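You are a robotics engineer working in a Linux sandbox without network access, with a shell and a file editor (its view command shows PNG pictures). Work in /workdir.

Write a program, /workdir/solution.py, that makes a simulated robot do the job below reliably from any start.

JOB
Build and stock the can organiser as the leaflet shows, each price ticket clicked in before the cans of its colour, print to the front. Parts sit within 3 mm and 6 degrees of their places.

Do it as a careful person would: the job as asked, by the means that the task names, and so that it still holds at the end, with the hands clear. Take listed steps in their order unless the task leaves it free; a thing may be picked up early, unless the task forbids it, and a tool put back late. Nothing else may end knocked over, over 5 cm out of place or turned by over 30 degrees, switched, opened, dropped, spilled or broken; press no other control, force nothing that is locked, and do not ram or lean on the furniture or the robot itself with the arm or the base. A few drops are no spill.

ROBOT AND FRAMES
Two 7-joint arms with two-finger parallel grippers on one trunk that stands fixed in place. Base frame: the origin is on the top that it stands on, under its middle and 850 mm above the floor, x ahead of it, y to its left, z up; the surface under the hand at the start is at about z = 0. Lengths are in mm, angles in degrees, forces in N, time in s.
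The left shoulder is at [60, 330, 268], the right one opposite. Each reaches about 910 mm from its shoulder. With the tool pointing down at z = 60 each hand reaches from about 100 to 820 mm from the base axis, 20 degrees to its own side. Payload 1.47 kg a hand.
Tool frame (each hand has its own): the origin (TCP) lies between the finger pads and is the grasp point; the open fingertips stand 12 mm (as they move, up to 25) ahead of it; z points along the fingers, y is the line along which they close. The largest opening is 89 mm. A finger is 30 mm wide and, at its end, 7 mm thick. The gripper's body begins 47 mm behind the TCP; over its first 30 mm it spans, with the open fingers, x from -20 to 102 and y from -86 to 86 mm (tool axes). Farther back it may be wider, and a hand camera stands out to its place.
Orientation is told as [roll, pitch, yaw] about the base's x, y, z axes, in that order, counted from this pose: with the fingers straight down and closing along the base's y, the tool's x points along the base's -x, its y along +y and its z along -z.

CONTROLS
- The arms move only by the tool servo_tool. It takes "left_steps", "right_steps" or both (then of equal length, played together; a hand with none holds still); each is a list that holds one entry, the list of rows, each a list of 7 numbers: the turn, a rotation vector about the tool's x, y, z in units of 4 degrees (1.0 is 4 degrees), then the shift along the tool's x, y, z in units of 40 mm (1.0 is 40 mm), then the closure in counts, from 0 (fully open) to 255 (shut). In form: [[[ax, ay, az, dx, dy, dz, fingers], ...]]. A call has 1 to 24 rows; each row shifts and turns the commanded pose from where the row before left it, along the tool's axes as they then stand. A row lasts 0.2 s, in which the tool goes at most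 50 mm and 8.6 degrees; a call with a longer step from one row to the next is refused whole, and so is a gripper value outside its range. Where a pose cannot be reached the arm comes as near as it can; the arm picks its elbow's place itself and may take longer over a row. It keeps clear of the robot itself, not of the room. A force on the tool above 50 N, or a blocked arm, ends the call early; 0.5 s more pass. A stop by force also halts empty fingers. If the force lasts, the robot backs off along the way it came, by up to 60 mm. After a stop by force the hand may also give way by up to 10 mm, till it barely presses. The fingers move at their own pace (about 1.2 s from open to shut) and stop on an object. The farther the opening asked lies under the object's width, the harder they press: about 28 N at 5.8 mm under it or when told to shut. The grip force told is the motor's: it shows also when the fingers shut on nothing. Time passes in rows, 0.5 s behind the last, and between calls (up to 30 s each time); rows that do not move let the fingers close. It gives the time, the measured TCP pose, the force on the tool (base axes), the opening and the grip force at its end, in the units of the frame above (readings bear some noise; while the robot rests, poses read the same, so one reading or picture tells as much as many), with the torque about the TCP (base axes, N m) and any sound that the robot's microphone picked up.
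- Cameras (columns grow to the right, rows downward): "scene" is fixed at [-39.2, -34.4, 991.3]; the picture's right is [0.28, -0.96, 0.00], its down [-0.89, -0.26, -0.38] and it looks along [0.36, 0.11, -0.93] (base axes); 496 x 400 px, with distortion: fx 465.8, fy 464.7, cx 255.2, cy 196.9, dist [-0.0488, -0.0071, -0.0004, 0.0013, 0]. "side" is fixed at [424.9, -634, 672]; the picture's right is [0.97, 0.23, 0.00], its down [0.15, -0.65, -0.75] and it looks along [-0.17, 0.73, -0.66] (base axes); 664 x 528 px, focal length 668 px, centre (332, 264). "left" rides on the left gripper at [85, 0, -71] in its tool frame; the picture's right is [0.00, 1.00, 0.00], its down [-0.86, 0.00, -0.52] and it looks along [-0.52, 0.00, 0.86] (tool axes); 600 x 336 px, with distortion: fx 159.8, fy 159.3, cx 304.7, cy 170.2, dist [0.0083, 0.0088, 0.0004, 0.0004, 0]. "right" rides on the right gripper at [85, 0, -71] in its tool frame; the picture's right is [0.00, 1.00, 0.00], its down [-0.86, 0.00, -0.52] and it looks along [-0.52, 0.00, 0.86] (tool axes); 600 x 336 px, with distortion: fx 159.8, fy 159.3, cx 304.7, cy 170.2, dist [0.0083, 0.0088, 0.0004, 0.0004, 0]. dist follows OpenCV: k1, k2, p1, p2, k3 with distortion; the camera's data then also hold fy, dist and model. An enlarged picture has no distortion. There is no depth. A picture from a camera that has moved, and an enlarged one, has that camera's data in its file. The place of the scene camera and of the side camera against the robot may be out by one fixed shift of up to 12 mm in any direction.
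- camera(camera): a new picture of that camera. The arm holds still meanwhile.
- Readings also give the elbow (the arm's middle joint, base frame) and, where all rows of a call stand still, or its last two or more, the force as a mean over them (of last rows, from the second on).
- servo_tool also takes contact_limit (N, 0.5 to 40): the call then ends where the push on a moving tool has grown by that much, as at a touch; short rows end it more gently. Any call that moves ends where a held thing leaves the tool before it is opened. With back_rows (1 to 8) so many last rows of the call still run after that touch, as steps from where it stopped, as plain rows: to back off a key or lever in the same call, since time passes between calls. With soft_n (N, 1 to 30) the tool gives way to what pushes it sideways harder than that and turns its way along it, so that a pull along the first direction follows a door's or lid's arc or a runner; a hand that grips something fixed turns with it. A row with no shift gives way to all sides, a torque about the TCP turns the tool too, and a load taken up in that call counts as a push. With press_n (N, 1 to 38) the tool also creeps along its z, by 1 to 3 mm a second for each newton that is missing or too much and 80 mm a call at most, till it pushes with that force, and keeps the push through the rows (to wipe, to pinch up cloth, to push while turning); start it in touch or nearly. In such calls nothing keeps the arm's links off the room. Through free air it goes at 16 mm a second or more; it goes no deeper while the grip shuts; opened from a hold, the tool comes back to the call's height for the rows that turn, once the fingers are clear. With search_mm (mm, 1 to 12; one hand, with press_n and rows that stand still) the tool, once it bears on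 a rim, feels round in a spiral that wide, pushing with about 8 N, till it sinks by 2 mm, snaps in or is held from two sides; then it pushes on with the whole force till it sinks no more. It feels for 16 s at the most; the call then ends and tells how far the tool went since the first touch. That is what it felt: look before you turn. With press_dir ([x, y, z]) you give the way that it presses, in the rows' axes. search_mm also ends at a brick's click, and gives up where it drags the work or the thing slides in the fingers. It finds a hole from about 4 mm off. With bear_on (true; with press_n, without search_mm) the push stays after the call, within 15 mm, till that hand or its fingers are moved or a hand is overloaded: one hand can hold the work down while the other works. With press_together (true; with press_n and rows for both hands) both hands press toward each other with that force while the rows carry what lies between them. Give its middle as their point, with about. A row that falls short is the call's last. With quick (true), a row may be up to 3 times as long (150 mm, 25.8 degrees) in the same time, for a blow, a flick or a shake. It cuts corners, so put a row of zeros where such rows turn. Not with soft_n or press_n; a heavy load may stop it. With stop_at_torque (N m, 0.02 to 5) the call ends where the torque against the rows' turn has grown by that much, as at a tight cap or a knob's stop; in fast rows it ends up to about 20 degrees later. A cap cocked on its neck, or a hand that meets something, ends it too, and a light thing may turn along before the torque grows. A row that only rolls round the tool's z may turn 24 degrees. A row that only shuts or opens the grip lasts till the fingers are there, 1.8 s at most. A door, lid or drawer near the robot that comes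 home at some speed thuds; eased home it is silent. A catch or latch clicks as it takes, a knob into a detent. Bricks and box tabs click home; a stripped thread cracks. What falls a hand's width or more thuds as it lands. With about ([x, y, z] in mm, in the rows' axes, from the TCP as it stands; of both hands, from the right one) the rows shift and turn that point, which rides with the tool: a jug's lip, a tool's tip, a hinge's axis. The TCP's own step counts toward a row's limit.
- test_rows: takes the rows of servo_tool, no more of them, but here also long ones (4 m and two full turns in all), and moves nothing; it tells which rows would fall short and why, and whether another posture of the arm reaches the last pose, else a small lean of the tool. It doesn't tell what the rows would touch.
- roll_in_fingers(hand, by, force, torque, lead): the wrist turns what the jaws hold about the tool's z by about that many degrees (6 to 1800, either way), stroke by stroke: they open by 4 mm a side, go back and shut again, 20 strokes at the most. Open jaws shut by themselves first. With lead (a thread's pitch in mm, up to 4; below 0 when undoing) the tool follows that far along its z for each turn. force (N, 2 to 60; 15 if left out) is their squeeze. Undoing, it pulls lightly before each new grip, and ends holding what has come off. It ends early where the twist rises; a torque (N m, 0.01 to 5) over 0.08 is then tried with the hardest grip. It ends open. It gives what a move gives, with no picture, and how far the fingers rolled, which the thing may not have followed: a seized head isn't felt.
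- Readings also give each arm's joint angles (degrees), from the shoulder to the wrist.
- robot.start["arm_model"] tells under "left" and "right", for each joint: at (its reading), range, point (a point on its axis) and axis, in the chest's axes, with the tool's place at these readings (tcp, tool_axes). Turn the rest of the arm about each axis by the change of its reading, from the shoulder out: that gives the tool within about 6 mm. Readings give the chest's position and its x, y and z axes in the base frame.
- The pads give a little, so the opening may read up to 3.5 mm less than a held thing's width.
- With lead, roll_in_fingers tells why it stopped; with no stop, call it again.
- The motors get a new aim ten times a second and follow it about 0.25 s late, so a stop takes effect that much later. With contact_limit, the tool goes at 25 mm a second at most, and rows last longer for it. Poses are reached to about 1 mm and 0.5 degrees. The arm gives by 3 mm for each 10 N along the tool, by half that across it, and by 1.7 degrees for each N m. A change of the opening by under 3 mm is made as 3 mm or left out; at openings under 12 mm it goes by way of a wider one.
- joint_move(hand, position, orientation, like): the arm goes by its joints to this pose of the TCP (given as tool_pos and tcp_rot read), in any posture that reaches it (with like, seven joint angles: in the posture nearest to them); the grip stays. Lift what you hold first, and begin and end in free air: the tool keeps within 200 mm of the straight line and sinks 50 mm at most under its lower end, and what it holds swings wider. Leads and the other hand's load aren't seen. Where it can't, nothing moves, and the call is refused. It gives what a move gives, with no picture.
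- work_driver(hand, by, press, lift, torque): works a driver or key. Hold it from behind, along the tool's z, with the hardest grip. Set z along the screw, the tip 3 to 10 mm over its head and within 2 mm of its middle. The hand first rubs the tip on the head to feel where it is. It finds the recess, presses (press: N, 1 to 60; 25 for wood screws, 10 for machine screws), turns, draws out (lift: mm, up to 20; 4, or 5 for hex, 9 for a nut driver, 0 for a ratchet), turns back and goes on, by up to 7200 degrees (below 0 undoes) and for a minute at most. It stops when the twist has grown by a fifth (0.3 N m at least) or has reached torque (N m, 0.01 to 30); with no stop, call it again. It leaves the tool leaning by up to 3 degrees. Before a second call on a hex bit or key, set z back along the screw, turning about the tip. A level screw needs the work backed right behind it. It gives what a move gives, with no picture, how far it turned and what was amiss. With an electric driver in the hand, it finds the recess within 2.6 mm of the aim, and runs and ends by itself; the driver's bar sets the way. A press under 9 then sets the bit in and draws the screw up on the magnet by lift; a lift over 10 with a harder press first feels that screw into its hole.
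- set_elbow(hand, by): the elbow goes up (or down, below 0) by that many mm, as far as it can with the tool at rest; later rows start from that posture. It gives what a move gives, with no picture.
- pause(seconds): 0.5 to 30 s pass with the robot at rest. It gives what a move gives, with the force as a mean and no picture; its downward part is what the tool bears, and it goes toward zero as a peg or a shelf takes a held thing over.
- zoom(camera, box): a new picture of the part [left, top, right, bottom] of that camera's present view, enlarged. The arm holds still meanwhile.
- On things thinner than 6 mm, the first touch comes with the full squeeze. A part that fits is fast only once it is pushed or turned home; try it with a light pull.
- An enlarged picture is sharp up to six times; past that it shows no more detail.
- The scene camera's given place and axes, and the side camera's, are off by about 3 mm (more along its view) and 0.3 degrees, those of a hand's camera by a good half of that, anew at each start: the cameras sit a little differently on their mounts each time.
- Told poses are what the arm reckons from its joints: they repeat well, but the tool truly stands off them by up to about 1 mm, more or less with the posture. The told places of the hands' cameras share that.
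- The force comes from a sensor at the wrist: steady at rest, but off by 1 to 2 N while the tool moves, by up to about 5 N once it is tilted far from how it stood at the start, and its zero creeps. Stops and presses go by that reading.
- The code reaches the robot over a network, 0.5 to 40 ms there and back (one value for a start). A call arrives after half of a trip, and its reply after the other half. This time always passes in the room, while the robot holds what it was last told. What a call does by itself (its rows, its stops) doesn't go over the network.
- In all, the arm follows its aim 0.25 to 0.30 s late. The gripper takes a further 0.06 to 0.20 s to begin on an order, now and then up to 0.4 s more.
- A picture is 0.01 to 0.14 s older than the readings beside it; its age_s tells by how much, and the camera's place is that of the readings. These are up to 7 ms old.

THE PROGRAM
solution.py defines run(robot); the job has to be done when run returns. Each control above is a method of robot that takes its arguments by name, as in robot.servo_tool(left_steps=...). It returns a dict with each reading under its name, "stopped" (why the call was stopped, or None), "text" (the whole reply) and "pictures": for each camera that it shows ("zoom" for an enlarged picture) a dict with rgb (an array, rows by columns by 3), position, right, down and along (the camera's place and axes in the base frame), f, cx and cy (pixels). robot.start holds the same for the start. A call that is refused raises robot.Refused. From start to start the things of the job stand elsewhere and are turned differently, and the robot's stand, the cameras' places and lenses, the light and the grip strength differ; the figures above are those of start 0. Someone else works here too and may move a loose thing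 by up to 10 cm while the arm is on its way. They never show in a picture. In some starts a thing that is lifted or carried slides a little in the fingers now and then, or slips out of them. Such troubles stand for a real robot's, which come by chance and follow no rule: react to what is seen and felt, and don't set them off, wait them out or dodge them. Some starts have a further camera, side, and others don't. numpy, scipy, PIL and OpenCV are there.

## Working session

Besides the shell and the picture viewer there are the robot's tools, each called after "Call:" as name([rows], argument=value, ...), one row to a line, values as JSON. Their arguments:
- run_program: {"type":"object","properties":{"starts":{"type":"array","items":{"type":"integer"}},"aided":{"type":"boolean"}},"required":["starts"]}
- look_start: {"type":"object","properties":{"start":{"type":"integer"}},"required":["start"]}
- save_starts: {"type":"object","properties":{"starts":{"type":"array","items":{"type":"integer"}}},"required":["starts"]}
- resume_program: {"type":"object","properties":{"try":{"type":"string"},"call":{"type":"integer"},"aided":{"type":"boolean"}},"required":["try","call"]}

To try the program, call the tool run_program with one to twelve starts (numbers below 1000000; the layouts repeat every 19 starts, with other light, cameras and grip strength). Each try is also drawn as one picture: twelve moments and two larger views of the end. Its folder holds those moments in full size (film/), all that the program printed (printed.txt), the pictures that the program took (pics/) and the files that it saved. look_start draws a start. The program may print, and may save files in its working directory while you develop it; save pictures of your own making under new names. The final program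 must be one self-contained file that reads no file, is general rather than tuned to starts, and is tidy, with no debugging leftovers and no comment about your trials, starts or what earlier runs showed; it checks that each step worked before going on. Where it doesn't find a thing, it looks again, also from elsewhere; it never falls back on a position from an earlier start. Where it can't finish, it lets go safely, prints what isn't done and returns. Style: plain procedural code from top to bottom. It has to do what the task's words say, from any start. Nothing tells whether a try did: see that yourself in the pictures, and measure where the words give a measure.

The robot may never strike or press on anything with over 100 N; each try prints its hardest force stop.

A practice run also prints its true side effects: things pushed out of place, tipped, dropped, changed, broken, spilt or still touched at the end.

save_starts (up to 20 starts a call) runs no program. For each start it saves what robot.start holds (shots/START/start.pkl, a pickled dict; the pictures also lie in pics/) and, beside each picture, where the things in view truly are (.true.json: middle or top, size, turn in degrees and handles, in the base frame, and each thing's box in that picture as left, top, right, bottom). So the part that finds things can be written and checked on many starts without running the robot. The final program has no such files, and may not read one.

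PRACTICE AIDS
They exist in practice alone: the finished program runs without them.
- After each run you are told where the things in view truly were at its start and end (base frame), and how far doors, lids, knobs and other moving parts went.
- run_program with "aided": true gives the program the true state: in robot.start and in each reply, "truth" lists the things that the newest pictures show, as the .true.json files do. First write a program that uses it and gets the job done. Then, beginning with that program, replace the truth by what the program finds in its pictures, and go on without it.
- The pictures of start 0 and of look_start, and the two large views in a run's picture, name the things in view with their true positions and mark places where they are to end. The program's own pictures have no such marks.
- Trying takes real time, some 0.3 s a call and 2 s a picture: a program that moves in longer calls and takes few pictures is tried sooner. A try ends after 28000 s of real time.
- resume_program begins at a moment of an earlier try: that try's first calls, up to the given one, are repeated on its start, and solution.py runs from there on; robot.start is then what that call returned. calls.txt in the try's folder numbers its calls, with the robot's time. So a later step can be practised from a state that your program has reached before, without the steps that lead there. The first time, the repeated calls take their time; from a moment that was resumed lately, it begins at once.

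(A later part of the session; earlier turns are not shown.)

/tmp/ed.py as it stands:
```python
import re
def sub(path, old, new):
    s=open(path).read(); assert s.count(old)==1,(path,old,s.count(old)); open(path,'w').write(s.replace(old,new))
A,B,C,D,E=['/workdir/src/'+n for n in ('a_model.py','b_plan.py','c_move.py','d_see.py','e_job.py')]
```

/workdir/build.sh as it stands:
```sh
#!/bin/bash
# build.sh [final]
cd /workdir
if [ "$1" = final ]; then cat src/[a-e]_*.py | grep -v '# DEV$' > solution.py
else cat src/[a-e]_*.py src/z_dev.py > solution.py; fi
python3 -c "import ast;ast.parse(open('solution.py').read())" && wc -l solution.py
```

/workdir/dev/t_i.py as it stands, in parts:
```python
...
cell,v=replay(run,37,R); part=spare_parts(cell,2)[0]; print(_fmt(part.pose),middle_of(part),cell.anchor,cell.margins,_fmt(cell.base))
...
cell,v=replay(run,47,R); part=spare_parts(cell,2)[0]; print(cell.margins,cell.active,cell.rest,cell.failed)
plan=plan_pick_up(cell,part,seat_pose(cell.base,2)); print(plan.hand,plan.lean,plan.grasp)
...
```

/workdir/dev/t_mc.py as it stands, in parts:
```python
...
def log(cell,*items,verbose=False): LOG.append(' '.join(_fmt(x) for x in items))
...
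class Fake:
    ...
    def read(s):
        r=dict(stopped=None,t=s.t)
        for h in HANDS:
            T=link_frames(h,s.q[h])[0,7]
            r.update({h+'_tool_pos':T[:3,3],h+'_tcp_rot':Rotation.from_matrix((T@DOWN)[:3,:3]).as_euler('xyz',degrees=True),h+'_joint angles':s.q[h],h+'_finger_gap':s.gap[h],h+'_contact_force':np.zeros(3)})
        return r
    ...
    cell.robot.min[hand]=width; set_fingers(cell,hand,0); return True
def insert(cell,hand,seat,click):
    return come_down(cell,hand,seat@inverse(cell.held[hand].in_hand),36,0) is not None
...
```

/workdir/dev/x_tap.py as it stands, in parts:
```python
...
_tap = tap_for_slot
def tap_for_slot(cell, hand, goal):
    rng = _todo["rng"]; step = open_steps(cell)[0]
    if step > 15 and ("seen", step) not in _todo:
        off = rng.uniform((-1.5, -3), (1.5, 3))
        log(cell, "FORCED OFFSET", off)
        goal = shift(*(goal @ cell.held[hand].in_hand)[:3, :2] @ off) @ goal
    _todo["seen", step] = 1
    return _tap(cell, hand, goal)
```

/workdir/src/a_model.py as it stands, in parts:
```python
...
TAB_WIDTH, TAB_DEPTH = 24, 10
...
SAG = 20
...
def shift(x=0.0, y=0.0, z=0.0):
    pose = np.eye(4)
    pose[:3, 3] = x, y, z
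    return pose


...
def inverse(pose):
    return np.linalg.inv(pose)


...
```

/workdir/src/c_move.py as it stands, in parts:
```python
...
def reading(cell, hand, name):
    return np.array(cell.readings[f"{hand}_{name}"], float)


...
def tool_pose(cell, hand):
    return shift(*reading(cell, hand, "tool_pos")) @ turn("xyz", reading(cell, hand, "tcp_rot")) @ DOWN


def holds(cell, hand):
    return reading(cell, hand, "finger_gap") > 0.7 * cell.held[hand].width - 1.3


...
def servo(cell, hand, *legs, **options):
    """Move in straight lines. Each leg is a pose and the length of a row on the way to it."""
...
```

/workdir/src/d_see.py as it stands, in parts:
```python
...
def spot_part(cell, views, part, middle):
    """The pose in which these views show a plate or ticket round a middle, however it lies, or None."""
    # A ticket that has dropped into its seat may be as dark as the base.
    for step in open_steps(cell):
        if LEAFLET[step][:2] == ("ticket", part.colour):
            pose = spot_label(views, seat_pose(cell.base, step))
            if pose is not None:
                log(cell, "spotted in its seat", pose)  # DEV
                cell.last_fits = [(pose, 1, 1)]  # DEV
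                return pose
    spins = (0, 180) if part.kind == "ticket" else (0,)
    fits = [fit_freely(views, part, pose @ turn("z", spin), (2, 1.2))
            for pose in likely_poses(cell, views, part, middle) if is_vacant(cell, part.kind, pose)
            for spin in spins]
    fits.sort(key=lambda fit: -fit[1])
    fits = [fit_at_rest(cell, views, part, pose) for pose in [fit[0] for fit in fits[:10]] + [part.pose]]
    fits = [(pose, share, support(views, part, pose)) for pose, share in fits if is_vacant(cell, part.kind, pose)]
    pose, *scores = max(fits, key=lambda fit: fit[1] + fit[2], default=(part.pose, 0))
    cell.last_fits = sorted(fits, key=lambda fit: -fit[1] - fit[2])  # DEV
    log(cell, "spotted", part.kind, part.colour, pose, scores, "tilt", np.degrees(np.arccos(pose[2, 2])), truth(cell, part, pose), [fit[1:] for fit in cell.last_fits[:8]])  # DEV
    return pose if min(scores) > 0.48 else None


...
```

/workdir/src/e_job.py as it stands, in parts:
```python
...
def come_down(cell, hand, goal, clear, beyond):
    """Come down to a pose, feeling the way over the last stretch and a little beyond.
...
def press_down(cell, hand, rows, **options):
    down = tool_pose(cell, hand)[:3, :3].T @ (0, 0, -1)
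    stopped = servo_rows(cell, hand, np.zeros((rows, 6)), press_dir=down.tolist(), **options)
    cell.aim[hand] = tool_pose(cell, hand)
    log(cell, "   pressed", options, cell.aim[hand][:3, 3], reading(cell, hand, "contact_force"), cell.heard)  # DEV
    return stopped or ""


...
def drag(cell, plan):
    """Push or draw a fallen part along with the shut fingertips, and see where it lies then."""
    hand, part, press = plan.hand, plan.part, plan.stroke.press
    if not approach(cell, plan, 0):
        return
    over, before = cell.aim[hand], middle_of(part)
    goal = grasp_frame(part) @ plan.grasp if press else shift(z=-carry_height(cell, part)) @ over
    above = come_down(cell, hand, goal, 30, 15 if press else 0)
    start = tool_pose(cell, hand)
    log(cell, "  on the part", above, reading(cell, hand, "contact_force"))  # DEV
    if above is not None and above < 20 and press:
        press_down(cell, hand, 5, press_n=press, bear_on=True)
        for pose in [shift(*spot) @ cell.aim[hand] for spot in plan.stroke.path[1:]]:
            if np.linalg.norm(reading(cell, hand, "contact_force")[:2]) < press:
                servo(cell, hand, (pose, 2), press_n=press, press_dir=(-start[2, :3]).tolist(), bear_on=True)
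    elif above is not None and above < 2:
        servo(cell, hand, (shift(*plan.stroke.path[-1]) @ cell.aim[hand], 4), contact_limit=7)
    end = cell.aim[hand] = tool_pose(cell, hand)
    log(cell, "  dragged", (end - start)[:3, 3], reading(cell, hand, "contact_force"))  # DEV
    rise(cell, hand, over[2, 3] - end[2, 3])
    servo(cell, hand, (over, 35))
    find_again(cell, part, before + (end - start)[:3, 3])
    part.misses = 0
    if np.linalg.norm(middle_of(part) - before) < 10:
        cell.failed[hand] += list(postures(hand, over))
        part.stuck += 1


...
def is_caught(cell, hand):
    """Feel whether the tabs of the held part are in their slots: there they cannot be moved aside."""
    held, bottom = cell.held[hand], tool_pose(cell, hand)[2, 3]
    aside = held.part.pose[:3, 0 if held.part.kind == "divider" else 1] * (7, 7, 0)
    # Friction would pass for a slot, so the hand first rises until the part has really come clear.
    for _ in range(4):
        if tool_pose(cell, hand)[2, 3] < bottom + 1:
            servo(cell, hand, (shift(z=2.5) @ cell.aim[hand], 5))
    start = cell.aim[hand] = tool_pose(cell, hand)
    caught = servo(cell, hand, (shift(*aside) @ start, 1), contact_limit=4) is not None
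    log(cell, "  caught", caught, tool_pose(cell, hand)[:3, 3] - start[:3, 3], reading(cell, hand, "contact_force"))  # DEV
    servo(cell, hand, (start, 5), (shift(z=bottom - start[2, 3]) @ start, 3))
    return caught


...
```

```bash
cd /workdir && sed -n '85,126p' runs/044_start109/log.txt | sed -E 's/ +/ /g' | cut -c1-210; ls runs/044_start109 runs/044_start109/film
```

```text
 266 #191 v42 spotted low stop green <492.8 93.7 21.0|-91.5> (0.49 0.51) tilt 33.5 ((0.49 0.51) (0.49 0.46) (0.30 0.31) (0.30 0.20) (0.20 0.20) (0.23 0.06) (0.17 0.04) (0.00 0.00))
 266 #191 v42 3 low stop green right lean 0 cost 21.5 None
 289 #202 v43 ~ carrier (0.21 0.10) 0.99
 289 #202 v43 seen <205.8 355.8 16.0|-90.1> 1.0 (0.17 0.09) 0.07 
 293 #204 v43 ~ reached 0.10 (-0.40 -0.40 0.10)
 294 #205 v43 ~ grip 4.1 (-0.20 -0.40 0.20)
 294 #205 v43 ~ grip 4.1 (-0.20 -0.40 0.20)
 301 #210 v44 ~ base <333.8 100.1 18.0|-0.8> moved (1.4 0.20) 0.85
 301 #210 v44 load 
 306 #212 v44 down -0.10 0 (-0.50 -0.40 0.70) ()
 306 #212 v44 ~ let go (-0.50 -0.40 0.70)
 310 #216 v45 seen <279.7 35.2 18.0|-90.6> 1.0 (0.84 0.19) 0.03 
 310 #216 v45 check <-0.4 0.7 0.0|0.2> 0.85 0.77
 310 #216 v45 4 low stop green right lean 0 cost 8.5 None
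 315 #221 v46 ~ carrier (0.20 0.06) 0.99
 315 #221 v46 seen <205.8 283.5 16.0|-90.2> 1.0 (0.33 0.10) 0.05 
 319 #223 v46 ~ reached 0.50 (-0.40 -0.10 0.20)
 320 #224 v46 ~ grip 4.1 (-0.80 -0.30 0.20)
 320 #224 v46 ~ grip 4.1 (-0.80 -0.30 0.20)
 324 #228 v47 ~ base <333.8 100.0 18.0|-0.8> moved (0.15 0.00) 0.68
 324 #228 v47 load 
 329 #230 v47 down 0.10 0 (-0.40 -0.40 0.90) ()
 329 #230 v47 ~ let go (-0.40 -0.40 0.90)
 333 #234 v48 seen <280.0 100.6 18.0|-90.5> 1.0 (0.16 0.34) 0.26 
 333 #234 v48 check <0.0 0.2 0.0|0.2> 0.26 0.35
 333 #234 v48 drag path pushing ((0 0) (0 -12) (0 -24) (0 -36) (0 -48) (0 -60) (0 -72) (0 -84) (0 -96) (0 -108) (0 -120) (0 -132) (0 -144) (0 -156) (0 -168) (0 -180) (0 -192) (0 -204) (0 -216) (0 -228) (0 -240)
 333 #234 v48 drag path pushing ((0 0) (0 -12) (0 -24) (0 -36) (0 -48) (0 -60) (0 -72) (0 -84) (0 -96) (0 -108) (0 -120) (0 -132) (0 -144) (0 -156) (0 -168) (0 -180) (0 -192) (0 -204) (0 -216) (0 -228) (0 -240)
 333 #234 v48 drag path pushing ((0 0) (0 12) (0 24) (0 36) (0 48) (0 60) (0 72) (0 84) (0 96) (-12 108) (-12 120) (-12 132) (-12 144) (-12 156) (-12 168) (-12 180) (-12 192) (-12 204) (-12 216) (-12 228) (-12 
 333 #234 v48 drag path pushing ((0 0) (0 -12) (0 -24) (0 -36) (0 -48) (0 -60) (0 -72) (0 -84) (0 -96) (0 -108) (0 -120) (0 -132) (0 -144) (0 -156) (0 -168) (0 -180) (0 -192) (0 -204) (0 -216) (0 -228) (0 -240)
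 333 #234 v48 drag path pushing ((0 0) (0 12) (0 24) (0 36) (0 48) (0 60) (0 72) (0 84) (0 96) (-12 108) (-12 120) (-12 132) (-12 144) (-12 156) (-12 168) (-12 180) (-12 192) (-12 204) (-12 216) (-12 228) (-12 
 333 #234 v48 drag path drawing ((0 0) (0 -12) (0 -24) (0 -36) (0 -48) (0 -60) (0 -72) (0 -84) (0 -96) (0 -108) (0 -120) (0 -132) (0 -144) (0 -156) (0 -168) (0 -180) (0 -192) (0 -204) (0 -216) (0 -228) (0 -240)
 333 #234 v48 drag path drawing ((0 0) (0 -12) (0 -24) (0 -36) (0 -48) (0 -60) (0 -72) (0 -84) (0 -96) (0 -108) (0 -120) (0 -132) (0 -144) (0 -156) (0 -168) (0 -180) (0 -192) (0 -204) (0 -216) (0 -228) (0 -240)
 333 #234 v48 drag path drawing ((0 0) (0 12) (0 24) (0 36) (0 48) (0 60) (0 72) (0 84) (0 96) (-12 108) (-12 120) (-12 132) (-12 144) (-12 156) (-12 168) (-12 180) (-12 192) (-12 204) (-12 216) (-12 228) (-12 
 333 #234 v48 drag path drawing ((0 0) (0 -12) (0 -24) (0 -36) (0 -48) (0 -60) (0 -72) (0 -84) (0 -96) (0 -108) (0 -120) (0 -132) (0 -144) (0 -156) (0 -168) (0 -180) (0 -192) (0 -204) (0 -216) (0 -228) (0 -240)
 333 #234 v48 drag path drawing ((0 0) (0 12) (0 24) (0 36) (0 48) (0 60) (0 72) (0 84) (0 96) (-12 108) (-12 120) (-12 132) (-12 144) (-12 156) (-12 168) (-12 180) (-12 192) (-12 204) (-12 216) (-12 228) (-12 
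 333 #234 v48 drag path pushing ((0 0) (0 12) (0 24) (0 36) (0 48) (0 60) (0 72) (0 84) (0 96) (-12 108) (-12 120) (-12 132) (-12 144) (-12 156) (-12 168) (-12 180) (-12 192) (-12 204) (0 216) (12 228) (24 240)
 333 #234 v48 drag path pushing ((0 0) (0 12) (0 24) (0 36) (0 48) (0 60) (0 72) (0 84) (0 96) (-12 108) (-12 120) (-12 132) (-12 144) (-12 156) (-12 168) (-12 180) (-12 192) (0 204) (12 216) (24 228) (36 240) 
 333 #234 v48 drag path pushing ((0 0) (0 -12) (0 -24) (0 -36) (0 -48) (0 -60) (0 -72) (0 -84) (0 -96) (0 -108) (0 -120) (0 -132) (0 -144) (0 -156) (0 -168) (0 -180) (0 -192) (0 -204) (12 -216) (24 -228) (36 -2
 333 #234 v48 drag path pushing ((0 0) (0 12) (0 24) (0 36) (0 48) (0 60) (0 72) (0 84) (0 96) (-12 108) (-12 120) (-12 132) (-12 144) (-12 156) (-12 168) (-12 180) (-12 192) (-12 204) (-12 216) (-12 228) (0 24
 333 #234 v48 drag path pushing ((0 0) (0 -12) (0 -24) (0 -36) (0 -48) (0 -60) (0 -72) (0 -84) (0 -96) (0 -108) (0 -120) (0 -132) (0 -144) (0 -156) (0 -168) (0 -180) (0 -192) (0 -204) (0 -216) (0 -228) (0 -240)
 333 #234 v48 drag path pushing ((0 0) (0 -12) (0 -24) (0 -36) (0 -48) (0 -60) (0 -72) (0 -84) (0 -96) (0 -108) (0 -120) (0 -132) (0 -144) (0 -156) (0 -168) (0 -180) (0 -192) (0 -204) (0 -216) (0 -228) (12 -240
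 333 #234 v48 drag path drawing ((0 0) (0 12) (0 24) (0 36) (0 48) (0 60) (0 72) (0 84) (0 96) (-12 108) (-12 120) (-12 132) (-12 144) (-12 156) (-12 168) (-12 180) (-12 192) (-12 204) (0 216) (12 228) (24 240)
runs/044_start109:
calls.txt
film
film.png
log.txt
pics
printed.txt
replies.txt
solution.py
views.pkl

runs/044_start109/film:
00_0s.png
01_36s.png
02_70s.png
03_95s.png
04_135s.png
05_194s.png
06_275s.png
07_400s.png
08_552s.png
09_645s.png
10_758s.png
11_869s.png
```

```bash
cd /workdir && sed -n '60,85p' runs/044_start109/log.txt | sed -E 's/ +/ /g' | cut -c1-180; grep -i "low stop\|lip\|green" runs/044_start109/replies.txt | tail -5 | cut -c1-400; grep -c . runs/044_start109/replies.txt
```

```text
 160 #125 v27 ~ carrier (0.89 0.15) 0.95
 160 #125 v27 seen <205.6 427.9 16.0|-90.0> 1.0 (0.12 0.11) 0.11 
 164 #127 v27 ~ reached -0.66 (-0.90 0.00 -0.20)
 165 #128 v27 ~ grip 4.1 (-1.2 0.00 0.50)
 165 #128 v27 ~ grip 4.1 (-1.2 0.00 0.50)
 174 #132 v27 STOP joint_move stopped (right hand): the held thing left the tool; the commanded pose is now the measured one
 174 #132 v27 HEARD thud
 174 #132 v27 SLIPPED OUT (thud)
 174 #132 v27 LOST low stop green <205.6 427.9 16.0|-90.0> (280.4 38.6 128.4) (thud)
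 186 #140 v28 sheet <169.4 -261.2 5.0|3.1> 1.0 0.94
 201 #152 v32 spotted low stop green <392.7 130.2 12.8|89.2> (0.21 0.23) tilt 9.8 ((0.21 0.23) (0.22 0.21) (0.22 0.20) (0.19 0.15) (0.12 0.11) (0.10 0.07) (0.11 0.06) (0.08 0.05))
 221 #164 v36 spotted low stop green <234.8 238.9 13.8|-90.1> (0.78 0.62) tilt 88.8 ((0.78 0.62) (0.77 0.62) (0.77 0.62) (0.77 0.62) (0.77 0.62) (0.51 0.52) (0.43 0.46) (0.41 0.42)
 221 #164 v36 3 low stop green left lean (fallen 29.3 2 50 6.9 5) cost 55.9 None
 233 #168 v37 seen <235.5 239.3 13.6|-90.2> 0.81 (0.82 0.11) 88.9 
 237 #170 v37 reached -1.7 (0.00 -0.60 1.7)
 240 #172 v37 ~ grip 49.9 (-0.40 0.90 3.9)
 241 #173 v37 ~ grip 49.9 (-0.40 0.30 4.2)
 243 #176 v38 in hand (0.84 1.5) 0.82 was now 89.0 89.3 (0.82 0.73 0.72 0.72 0.72 0.30 0.08 0.25 0.03 0.21 -0.10 0.20 0.18)
 243 #176 v38 NO DELIVERY None
 243 #176 v38 hand-over options 73 (9.8 13.3 13.5)
 243 #176 v38 meeting 0.54 <447.0 -38.2 372.9|-176.6> (21.3 -11.9 0.07 107.5 45.3 71.1 17.7) (10.1 -10.8 -9.7 112.3 57.2 89.1 83.7)
 251 #179 v38 STOP joint_move stopped (left hand): the held thing left the tool; the commanded pose is now the measured one
 251 #179 v38 HEARD thud
 251 #179 v38 SLIPPED OUT (thud thud)
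 251 #179 v38 LOST low stop green <235.5 239.3 13.6|-90.2> (445.2 13.6 416.3) (thud thud)
 266 #191 v42 spotted low stop green <492.8 93.7 21.0|-91.5> (0.49 0.51) tilt 33.5 ((0.49 0.51) (0.49 0.46) (0.30 0.31) (0.30 0.20) (0.20 0.20) (0.23 0.06) (0.17 0.04) (0.00 0.00))
9244
```

```bash
cd /workdir && grep -n "^def " src/b_plan.py | tr '\n' ' '; sed -n '/^def plan_meeting/,/^def plan_step/p' src/b_plan.py | head -120; grep -h " meeting " runs/04[0-4]*/log.txt | sed -E 's/ +/ /g' | cut -d' ' -f5-10 | head -60 | tr '\n' ';'
```

```text
6:def other(hand): 10:def active_first(cell): 14:def imagine(record, **changes): 18:def with_moved(cell, part, pose): 24:def travel_time(a, b): 29:def detours(hand, start, goal, seed): 41:def route(cell, hand, start, goal): 75:def stances(blocks, hand, idle, pose, offset): 91:def rest_posture(cell, hand): 101:def grasp(kind, spin, lean): 111:def leans(kind): 116:def by_fingertips(pose, lean, gap): 122:def can_grasps(): 132:def plate_grasps(kind): 152:def all_grasps(kind): 161:def spans(kind): 166:def grip_width(kind, tool): 171:def open_gap(width): 175:def release_gap(width): 179:def held_part(part, tool): 183:def stands(part): 187:def middle_of(part): 191:def laid_flat(part): 198:def grasp_frame(part): 205:def carry_height(cell, part): 212:def spins_of(kind): 216:def way_in(tools): 222:def room_for(blocks, tools, gap, distances=(0, 12, 30, 60)): 229:def grips_alone(cell, part, tool): 236:def untried(cell, hand, joints): 242:def stances_over(cell, hand, part, tool, room): 249:def stations(cell, hand, part, tools, gap, wanted=()): 261:def turning_cost(kind, angles): 267:def new_plan(part, hand, tool, posture, cost): 272:def plan_transfer(cell, part, seat, deeper=0): 299:def plan_delivery(cell, hand, held, seat): 313:def in_reach(cell, part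, seat): 319:def hands_clear(kind, giving, taking): 329:def relay_grasps(kind): 336:def hand_overs(kind, tool): 346:def plan_pick_up(cell, part, seat): 374:def drag_paths(cell, part): 396:def pushing(part, path): 409:def drawing(part, path): 418:def plan_stroke(cell, part, stroke): 439:def plan_drag(cell, part, seat): 458:def plan_shove(cell, part, seat): 477:def strain(joints): 481:def plan_meeting(cell, part, grasps): 514:def plan_hand_over(cell, seat): 531:def seat_pose(base, step): 536:def spare_parts(cell, step): 546:def free_slots(cell, part): 553:def stopovers(cell, part, seat): 560:def plan_stopover(cell, part, seat): 569:def plan_step(cell, step): 584:def hardest_step(cell, base, limit): 597:def best_slide(cell): def plan_meeting(cell, part, grasps):
    """Where in the air both hands can hold a part by these grasps: its pose, and the postures to start from."""
    left, right = grasps["left"], grasps["right"]
    across = unit(right[:3, 2] - left[:3, 2])
    ahead = unit(np.cross(left[:3, 2] + 0.01 * left[:3, 0], across))
    middle = shift(*(left[:3, 3] + right[:3, 3]) / 2)
    middle[:3, :3] = np.transpose([ahead, across, np.cross(ahead, across)])
    rng = np.random.default_rng(0)
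    draws = rng.uniform((300, -130, 270, -45, -65, -50), (450, 130, 430, 45, 65, 50), (1200, 6))
    poses = np.array([nudge(draw) for draw in draws]) @ inverse(middle)
    blocks, strains = obstacles(cell, part), np.zeros(len(poses))
    for hand in HANDS:
        tools = poses @ grasps[hand]
        joints, reached = solve_arm(hand, np.tile(EASY_JOINTS, (len(poses), 1)), tools @ shift(z=-35))
        free = tool_gaps(blocks, tools, tool_balls(FULL_GAP)).min(1) > 25
        strains = np.maximum(strains, np.where(reached & free, strain(joints), np.inf))
    for pose in poses[np.argsort(strains)[:min(15, np.sum(strains < 1.3))]]:
        idle, starts = arm_as_balls(cell, other(cell.active), cell.rest[other(cell.active)]), {}
        for hand in active_first(cell):
            tool = pose @ grasps[hand]
            joints, cost = stances(blocks, hand, idle, tool, -70 * tool[:3, 2])
            usable = (strain(joints) < 1) & untried(cell, hand, joints)
            if not usable.any():
                break
            starts[hand] = joints[usable][np.argmin(cost[usable])]
            idle = arm_as_balls(cell, hand, follow(hand, [starts[hand]], tool, 6)[0][0])
        if len(starts) == 2:
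            log(cell, "  meeting", strains.min(), pose, starts["left"], starts["right"])  # DEV
            return pose, starts
    log(cell, "  no meeting", strains.min())  # DEV
    return None


def plan_hand_over(cell, seat):
    """The grasp with which the other hand is to take over the held part, and where they meet, or None."""
    held, taker = cell.held[cell.active], other(cell.active)
    kind, giving, options = held.part.kind, inverse(held.in_hand), []
    for taking, cost in all_grasps(kind):
        if hands_clear(kind, giving, taking):
            delivery = plan_delivery(cell, taker, held_part(held.part, taking), seat)
            cost += delivery.cost if delivery else 60 + 20 * abs(hand_overs(kind, taking) - 1)
            options.append((cost, taking))
    log(cell, "  hand-over options", len(options), sorted(option[0] for option in options)[:3])  # DEV
    for _, taking in sorted(options, key=lambda option: option[0])[:20]:
        meeting = plan_meeting(cell, held.part, {cell.active: giving, taker: taking})
        if meeting:
            return SimpleNamespace(grasp=taking, pose=meeting[0], postures=meeting[1])
    return None


def seat_pose(base, step):
    _, _, x, y, yaw = LEAFLET[step]
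    return base @ upright(x, y, 0, yaw)


def spare_parts(cell, step):
    """The loose parts that would do for a step: those that lie about, then the farthest first."""
    def order(part):
        distance = apart(part.pose, cell.base)[0]
        return stands(part) and part.misses > 1, stands(part) and distance > 120, -distance

    parts = [part for part in cell.parts if part.step is None and (part.kind, part.colour) == LEAFLET[step][:2]]
    return sorted(parts, key=order)


def free_slots(cell, part):
    """The places in the rack or on the tray where such a part has stood, and none stands now."""
    others = [item.pose for item in cell.parts if item is not part]
    return [slot for kind, slot in cell.vacated
            if kind == part.kind and all(apart(slot, pose)[0] > 35 for pose in others)]


def stopovers(cell, part, seat):
    """The free slots from which a part could be taken to its seat."""
    for slot, spin in product(free_slots(cell, part), (0, 180) if part.kind == "ticket" else (0,)):
        if plan_transfer(*with_moved(cell, part, slot @ turn("z", spin)), seat):
            yield slot @ turn("z", spin)


def plan_stopover(cell, part, seat):
    """Plan to bring a part to a slot from which it can be taken to its seat, or None."""
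    for slot in stopovers(cell, part, seat):
        plan = plan_transfer(cell, part, slot)
        if plan:
            return imagine(plan, stopover=slot)
    return None


def plan_step(cell, step):
meeting 0.51 <444.6 155.0 325.6|-97.9> (-3.2;meeting 0.58 <347.8 24.6 293.4|-130.3> (17.5;meeting 0.52 <458.3 76.0 343.4|-86.9> (15.2;meeting 0.66 <379.4 38.2 305.8|-92.2> (18.0;meeting 0.66 <381.7 34.4 311.2|-92.2> (17.4;meeting 0.54 <337.4 -61.2 243.8|-117.6> (35.6;meeting 0.50 <370.8 146.8 294.8|-134.8> (-35.2;meeting 0.59 <362.3 84.1 306.5|-119.2> (-23.3;meeting 0.80 <388.9 73.0 404.7|-154.7> (27.9;meeting 0.56 <399.3 144.9 366.1|-103.8> (-10.9;meeting 0.54 <448.5 -65.0 312.4|176.8> (17.0;meeting 0.56 <421.1 48.6 336.1|-64.4> (38.2;meeting 0.51 <368.6 140.1 308.1|-110.4> (-15.6;meeting 0.51 <368.6 140.1 308.1|-110.4> (-15.6;meeting 0.60 <357.2 83.7 312.5|-119.2> (-3.2;meeting 0.72 <366.4 52.7 384.8|-7.5> (-8.7;meeting 0.67 <368.1 86.8 324.7|-179.2> (-14.9;meeting 0.59 <462.7 67.9 362.6|-40.9> (-5.5;meeting 0.55 <421.5 55.4 332.7|-64.4> (38.8;meeting 0.55 <421.5 55.7 332.6|-64.4> (38.9;meeting 0.53 <277.8 9.5 343.2|-137.7> (30.1;meeting 0.62 <302.8 -59.5 384.6|-160.7> (19.1;meeting 0.64 <401.1 50.7 364.4|-99.9> (-27.2;meeting 0.66 <451.0 -108.8 361.1|118.2> (8.1;meeting 0.72 <433.9 -50.2 384.3|-179.8> (-34.2;meeting 0.72 <433.9 -50.2 384.3|-179.8> (-27.0;meeting 0.72 <433.9 -50.2 384.3|-179.8> (-34.2;meeting 0.72 <433.9 -50.2 384.3|-179.8> (-27.0;meeting 0.72 <433.9 -50.2 384.3|-179.8> (-34.2;meeting 0.72 <433.9 -50.2 384.3|-179.8> (-27.0;meeting 0.72 <433.9 -50.2 384.3|-179.8> (-34.2;meeting 0.72 <433.9 -50.2 384.3|-179.8> (-27.0;meeting 0.59 <362.2 83.9 306.4|-119.2> (-3.3;meeting 0.66 <379.4 38.0 305.8|-92.2> (18.0;meeting 0.55 <405.5 40.5 376.3|1.3> (10.5;meeting 0.58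 <395.8 121.8 293.6|-10.9> (-12.5;meeting 0.79 <383.7 32.9 407.0|1.2> (0.10;meeting 0.82 <410.0 24.6 425.2|-178.2> (0.36;meeting 0.83 <420.4 -38.7 415.3|-6.7> (18.0;meeting 0.55 <446.6 -32.7 377.2|3.5> (22.2;0.74 <353.1 -72.7 379.3|-170.7> (23.6 -47.2;0.72 <426.6 -2.5 377.2|-2.8> (2.1 -9.0;meeting 0.60 <366.0 103.1 318.7|160.9> (-10.5;meeting 0.79 <454.7 -47.5 396.5|171.9> (18.8;meeting 0.48 <400.1 82.3 371.2|160.3> (6.9;0.78 <437.3 99.8 406.7|-173.7> (-18.0 -5.3;0.53 <446.7 -13.6 348.2|-3.4> (16.7 -17.7;0.84 <411.4 32.6 422.0|-178.2> (1.0 -10.8;meeting 0.81 <365.1 -63.9 395.6|16.4> (26.3;meeting 0.67 <448.2 -49.9 402.5|-0.6> (25.3;meeting 0.67 <414.9 -11.4 391.1|179.5> (-0.08;meeting 0.59 <306.0 -47.8 381.1|22.5> (62.5;meeting 0.57 <404.6 40.1 375.9|-0.5> (29.0;0.77 <374.5 93.4 417.3|-150.3> (-5.8 -4.8;meeting 0.58 <446.1 65.3 373.9|139.0> (5.3;meeting 0.84 <410.5 1.5 430.2|157.6> (1.1;meeting 0.64 <412.7 107.6 398.3|65.1> (-17.7;meeting 0.55 <449.1 -46.8 388.2|4.1> (22.4;meeting 0.84 <411.4 32.6 422.0|-178.2> (1.0;meeting 0.75 <389.6 114.0 380.4|-15.4> (-9.3;
```

```bash
cd /workdir && cat > /tmp/e1.py <<'EOF'
exec(open('/tmp/ed.py').read())
sub(E,'''    if above is not None and above < 20 and press:
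        press_down(cell, hand, 5, press_n=press, bear_on=True)
        for pose in [shift(*spot) @ cell.aim[hand] for spot in plan.stroke.path[1:]]:
            if np.linalg.norm(reading(cell, hand, "contact_force")[:2]) < press:
                servo(cell, hand, (pose, 2), press_n=press, press_dir=(-start[2, :3]).tolist(), bear_on=True)
    elif above is not None and above < 2:
''','''    if above is not None and -12 < above < 20 and press:
        stopped = press_down(cell, hand, 5, press_n=press, bear_on=True)
        for pose in [shift(*spot) @ cell.aim[hand] for spot in plan.stroke.path[1:]]:
            force, sunk = reading(cell, hand, "contact_force"), (start - tool_pose(cell, hand))[2, 3]
            if stopped or sunk > 20 or force[2] < press / 2 or np.linalg.norm(force[:2]) > press:
                break
            stopped = servo(cell, hand, (pose, 2), press_n=press, press_dir=(-start[2, :3]).tolist(), bear_on=True)
    elif above is not None and above < 2 and not press:
''')
sub(E,'''[:3, 0 if held.part.kind == "divider" else 1] * (7, 7, 0)''','''[:3, 0 if held.part.kind == "divider" else 1] * (-7, -7, 0)''')
s=open(E).read()
a=s.index('def tap_for_slot'); b=s.index('def insert(')
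s=s[:a]+'''def tap_for_slot(cell, hand, goal):
    """Bring the tab of a part that is held by its ends into its slot. It is tapped about: rubbed, it would swing."""
    above = come_down(cell, hand, goal, TAB_DEPTH + SAG + 6, 12)
    log(cell, "  down", above, 0, reading(cell, hand, "contact_force"), cell.heard)  # DEV
    if above is None or not holds(cell, hand):
        return False
    if "snap" in cell.heard or above < 2.5:
        return True
    if above > 5 and not is_caught(cell, hand):
        axes, rim = (goal @ cell.held[hand].in_hand)[:3, :2], shift(z=above) @ goal
        for offset in sorted(product((0, 1.3, -1.3), np.linspace(-4.2, 4.2, 7)), key=np.linalg.norm)[1:]:
            spot = shift(*axes @ offset) @ rim
            servo(cell, hand, (shift(z=4) @ cell.aim[hand], 4), (shift(z=4) @ spot, 4))
            servo(cell, hand, (shift(z=-7) @ spot, 1), contact_limit=5)
            log(cell, "  down", (tool_pose(cell, hand) - goal)[2, 3], offset, reading(cell, hand, "contact_force"), cell.heard, (inverse(goal) @ tool_pose(cell, hand))[:2, 3])  # DEV
            if (rim - tool_pose(cell, hand))[2, 3] > 4 or not holds(cell, hand):
                break
        else:
            return False
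    if "snap" not in cell.heard and holds(cell, hand):
        press_down(cell, hand, 3, press_n=10)
    return holds(cell, hand)


def click_home(cell, hand):
    """Press the held ticket down until it clicks, or at least holds against a light pull."""
    for force in (14, 22, 32):
        if "snap" not in cell.heard and holds(cell, hand):
            press_down(cell, hand, 5, press_n=force)
    if "snap" in cell.heard or not holds(cell, hand):
        return "snap" in cell.heard
    for _ in range(6):
        load = reading(cell, hand, "contact_force")[2]
        if load > 2:
            servo(cell, hand, (shift(z=0.15 * load) @ cell.aim[hand], 3))
    log(cell, "  unloaded", tool_pose(cell, hand)[:3, 3], reading(cell, hand, "contact_force"))  # DEV
    return servo(cell, hand, (shift(z=5) @ cell.aim[hand], 0.5), contact_limit=4) is not None


'''+s[b:]
open(E,'w').write(s)
sub(D,'''    return pose if min(scores) > 0.48 else None''','''    return pose if min(scores) > (0.48 if part.colour == "black" else 0.55) else None''')
sub(B,'''    for pose in poses[np.argsort(strains)[:min(15, np.sum(strains < 1.3))]]:''','''    # Low down and far from the leaflet, a part that slips out does least harm.
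    costs = strains + (strains > 0.85) + (draws[:, 0] + draws[:, 2]) / 800
    for pose in poses[np.argsort(costs)[:min(15, np.sum(strains < 1.3))]]:''')
EOF
python3 /tmp/e1.py && ./build.sh && grep -n "drag path" src/b_plan.py | cut -c1-160; grep -n "^SAG\|^TAB_DEPTH" src/a_model.py
export OMP_NUM_THREADS=1 OPENBLAS_NUM_THREADS=1; (timeout 560 python3 dev/t_mc.py 1900 1910 > /tmp/mc1.txt 2>&1 & timeout 560 python3 dev/t_mc.py 1910 1919 > /tmp/mc2.txt 2>&1; wait); cat /tmp/mc1.txt /tmp/mc2.txt | cut -c1-200
```

```text
2645 solution.py
451:        log(cell, "  drag path", means.__name__, path, plan and (plan.hand, tilt_of(grasp_frame(part) @ plan.grasp @ DOWN)))  # DEV
106:SAG = 20
1900 ok near 60 60 32 56 46 slid 0 x0 maxcost 25 tight 1 stopovers 2 t 492 cpu 41 [] ['NO sheet left 30']
1901 ok near 60 60 25 56 46 slid 0 x0 maxcost 28 tight 1 stopovers 1 t 481 cpu 25 [] ['NO sheet left 30']
1902 ok near 60 60 25 52 43 slid 0 x0 maxcost 16 tight 1 stopovers 1 t 491 cpu 24 [] ['NO sheet left 30']
1903 ok near 60 60 60 60 37 slid 46 x1 maxcost 23 tight 0 stopovers 0 t 424 cpu 12 [] ['NO sheet left 30']
1904 ok near 60 60 60 58 38 slid 71 x1 maxcost 20 tight 0 stopovers 0 t 425 cpu 13 [] ['NO sheet left 30']
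1905 ok near 60 60 48 56 59 slid 0 x0 maxcost 16 tight 0 stopovers 0 t 446 cpu 15 [] ['NO sheet left 30']
1906 ok near 60 60 60 58 36 slid 26 x1 maxcost 15 tight 0 stopovers 0 t 414 cpu 11 [] ['NO sheet left 30']
1907 ok near 60 60 48 60 39 slid 0 x0 maxcost 20 tight 0 stopovers 0 t 446 cpu 13 [] ['NO sheet left 30']
1908 ok near 60 60 60 60 37 slid 97 x2 maxcost 16 tight 0 stopovers 0 t 444 cpu 13 [] ['NO sheet left 30', 'NO PUSH 1 False']
1909 ok near 60 32 28 19 17 slid 0 x0 maxcost 32 tight 1 stopovers 0 t 446 cpu 38 [] ['NO sheet left 30']
1910 ok near 60 60 60 53 45 slid 26 x1 maxcost 20 tight 0 stopovers 0 t 423 cpu 12 [] ['NO sheet left 30']
1911 ok near 60 60 42 55 43 slid 0 x0 maxcost 17 tight 0 stopovers 0 t 427 cpu 11 [] ['NO sheet left 30']
1912 ok near 60 60 50 55 57 slid -26 x1 maxcost 16 tight 0 stopovers 0 t 459 cpu 18 [] ['NO sheet left 30']
1913 ok near 60 30 43 58 42 slid 0 x0 maxcost 22 tight 0 stopovers 0 t 465 cpu 20 [] ['NO sheet left 30']
1914 ok near 60 60 47 60 40 slid 0 x0 maxcost 21 tight 0 stopovers 0 t 456 cpu 15 [] ['NO sheet left 30']
1915 ok near 60 60 60 55 42 slid 0 x0 maxcost 15 tight 0 stopovers 0 t 392 cpu 11 [] ['NO sheet left 30']
1916 ok near 60 60 60 58 39 slid 0 x0 maxcost 20 tight 0 stopovers 0 t 453 cpu 19 [] ['NO sheet left 30']
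1917 ok near 60 60 60 59 43 slid 46 x1 maxcost 18 tight 0 stopovers 0 t 426 cpu 11 [] ['NO sheet left 30']
1918 ok near 60 60 31 58 56 slid 0 x0 maxcost 26 tight 0 stopovers 1 t 493 cpu 24 [] ['NO sheet left 30']
```

```bash
cd /workdir && sed -i 's/^        log(cell, "  drag path", means.__name__, path, plan and (plan.hand, tilt_of(grasp_frame(part) @ plan.grasp @ DOWN)))  # DEV/        log(cell, "  drag path", means.__name__, path[-1], plan.hand) if plan else None  # DEV/' src/b_plan.py && ./build.sh && cat dev/x_tap.py >> solution.py
```

```text
2645 solution.py
```

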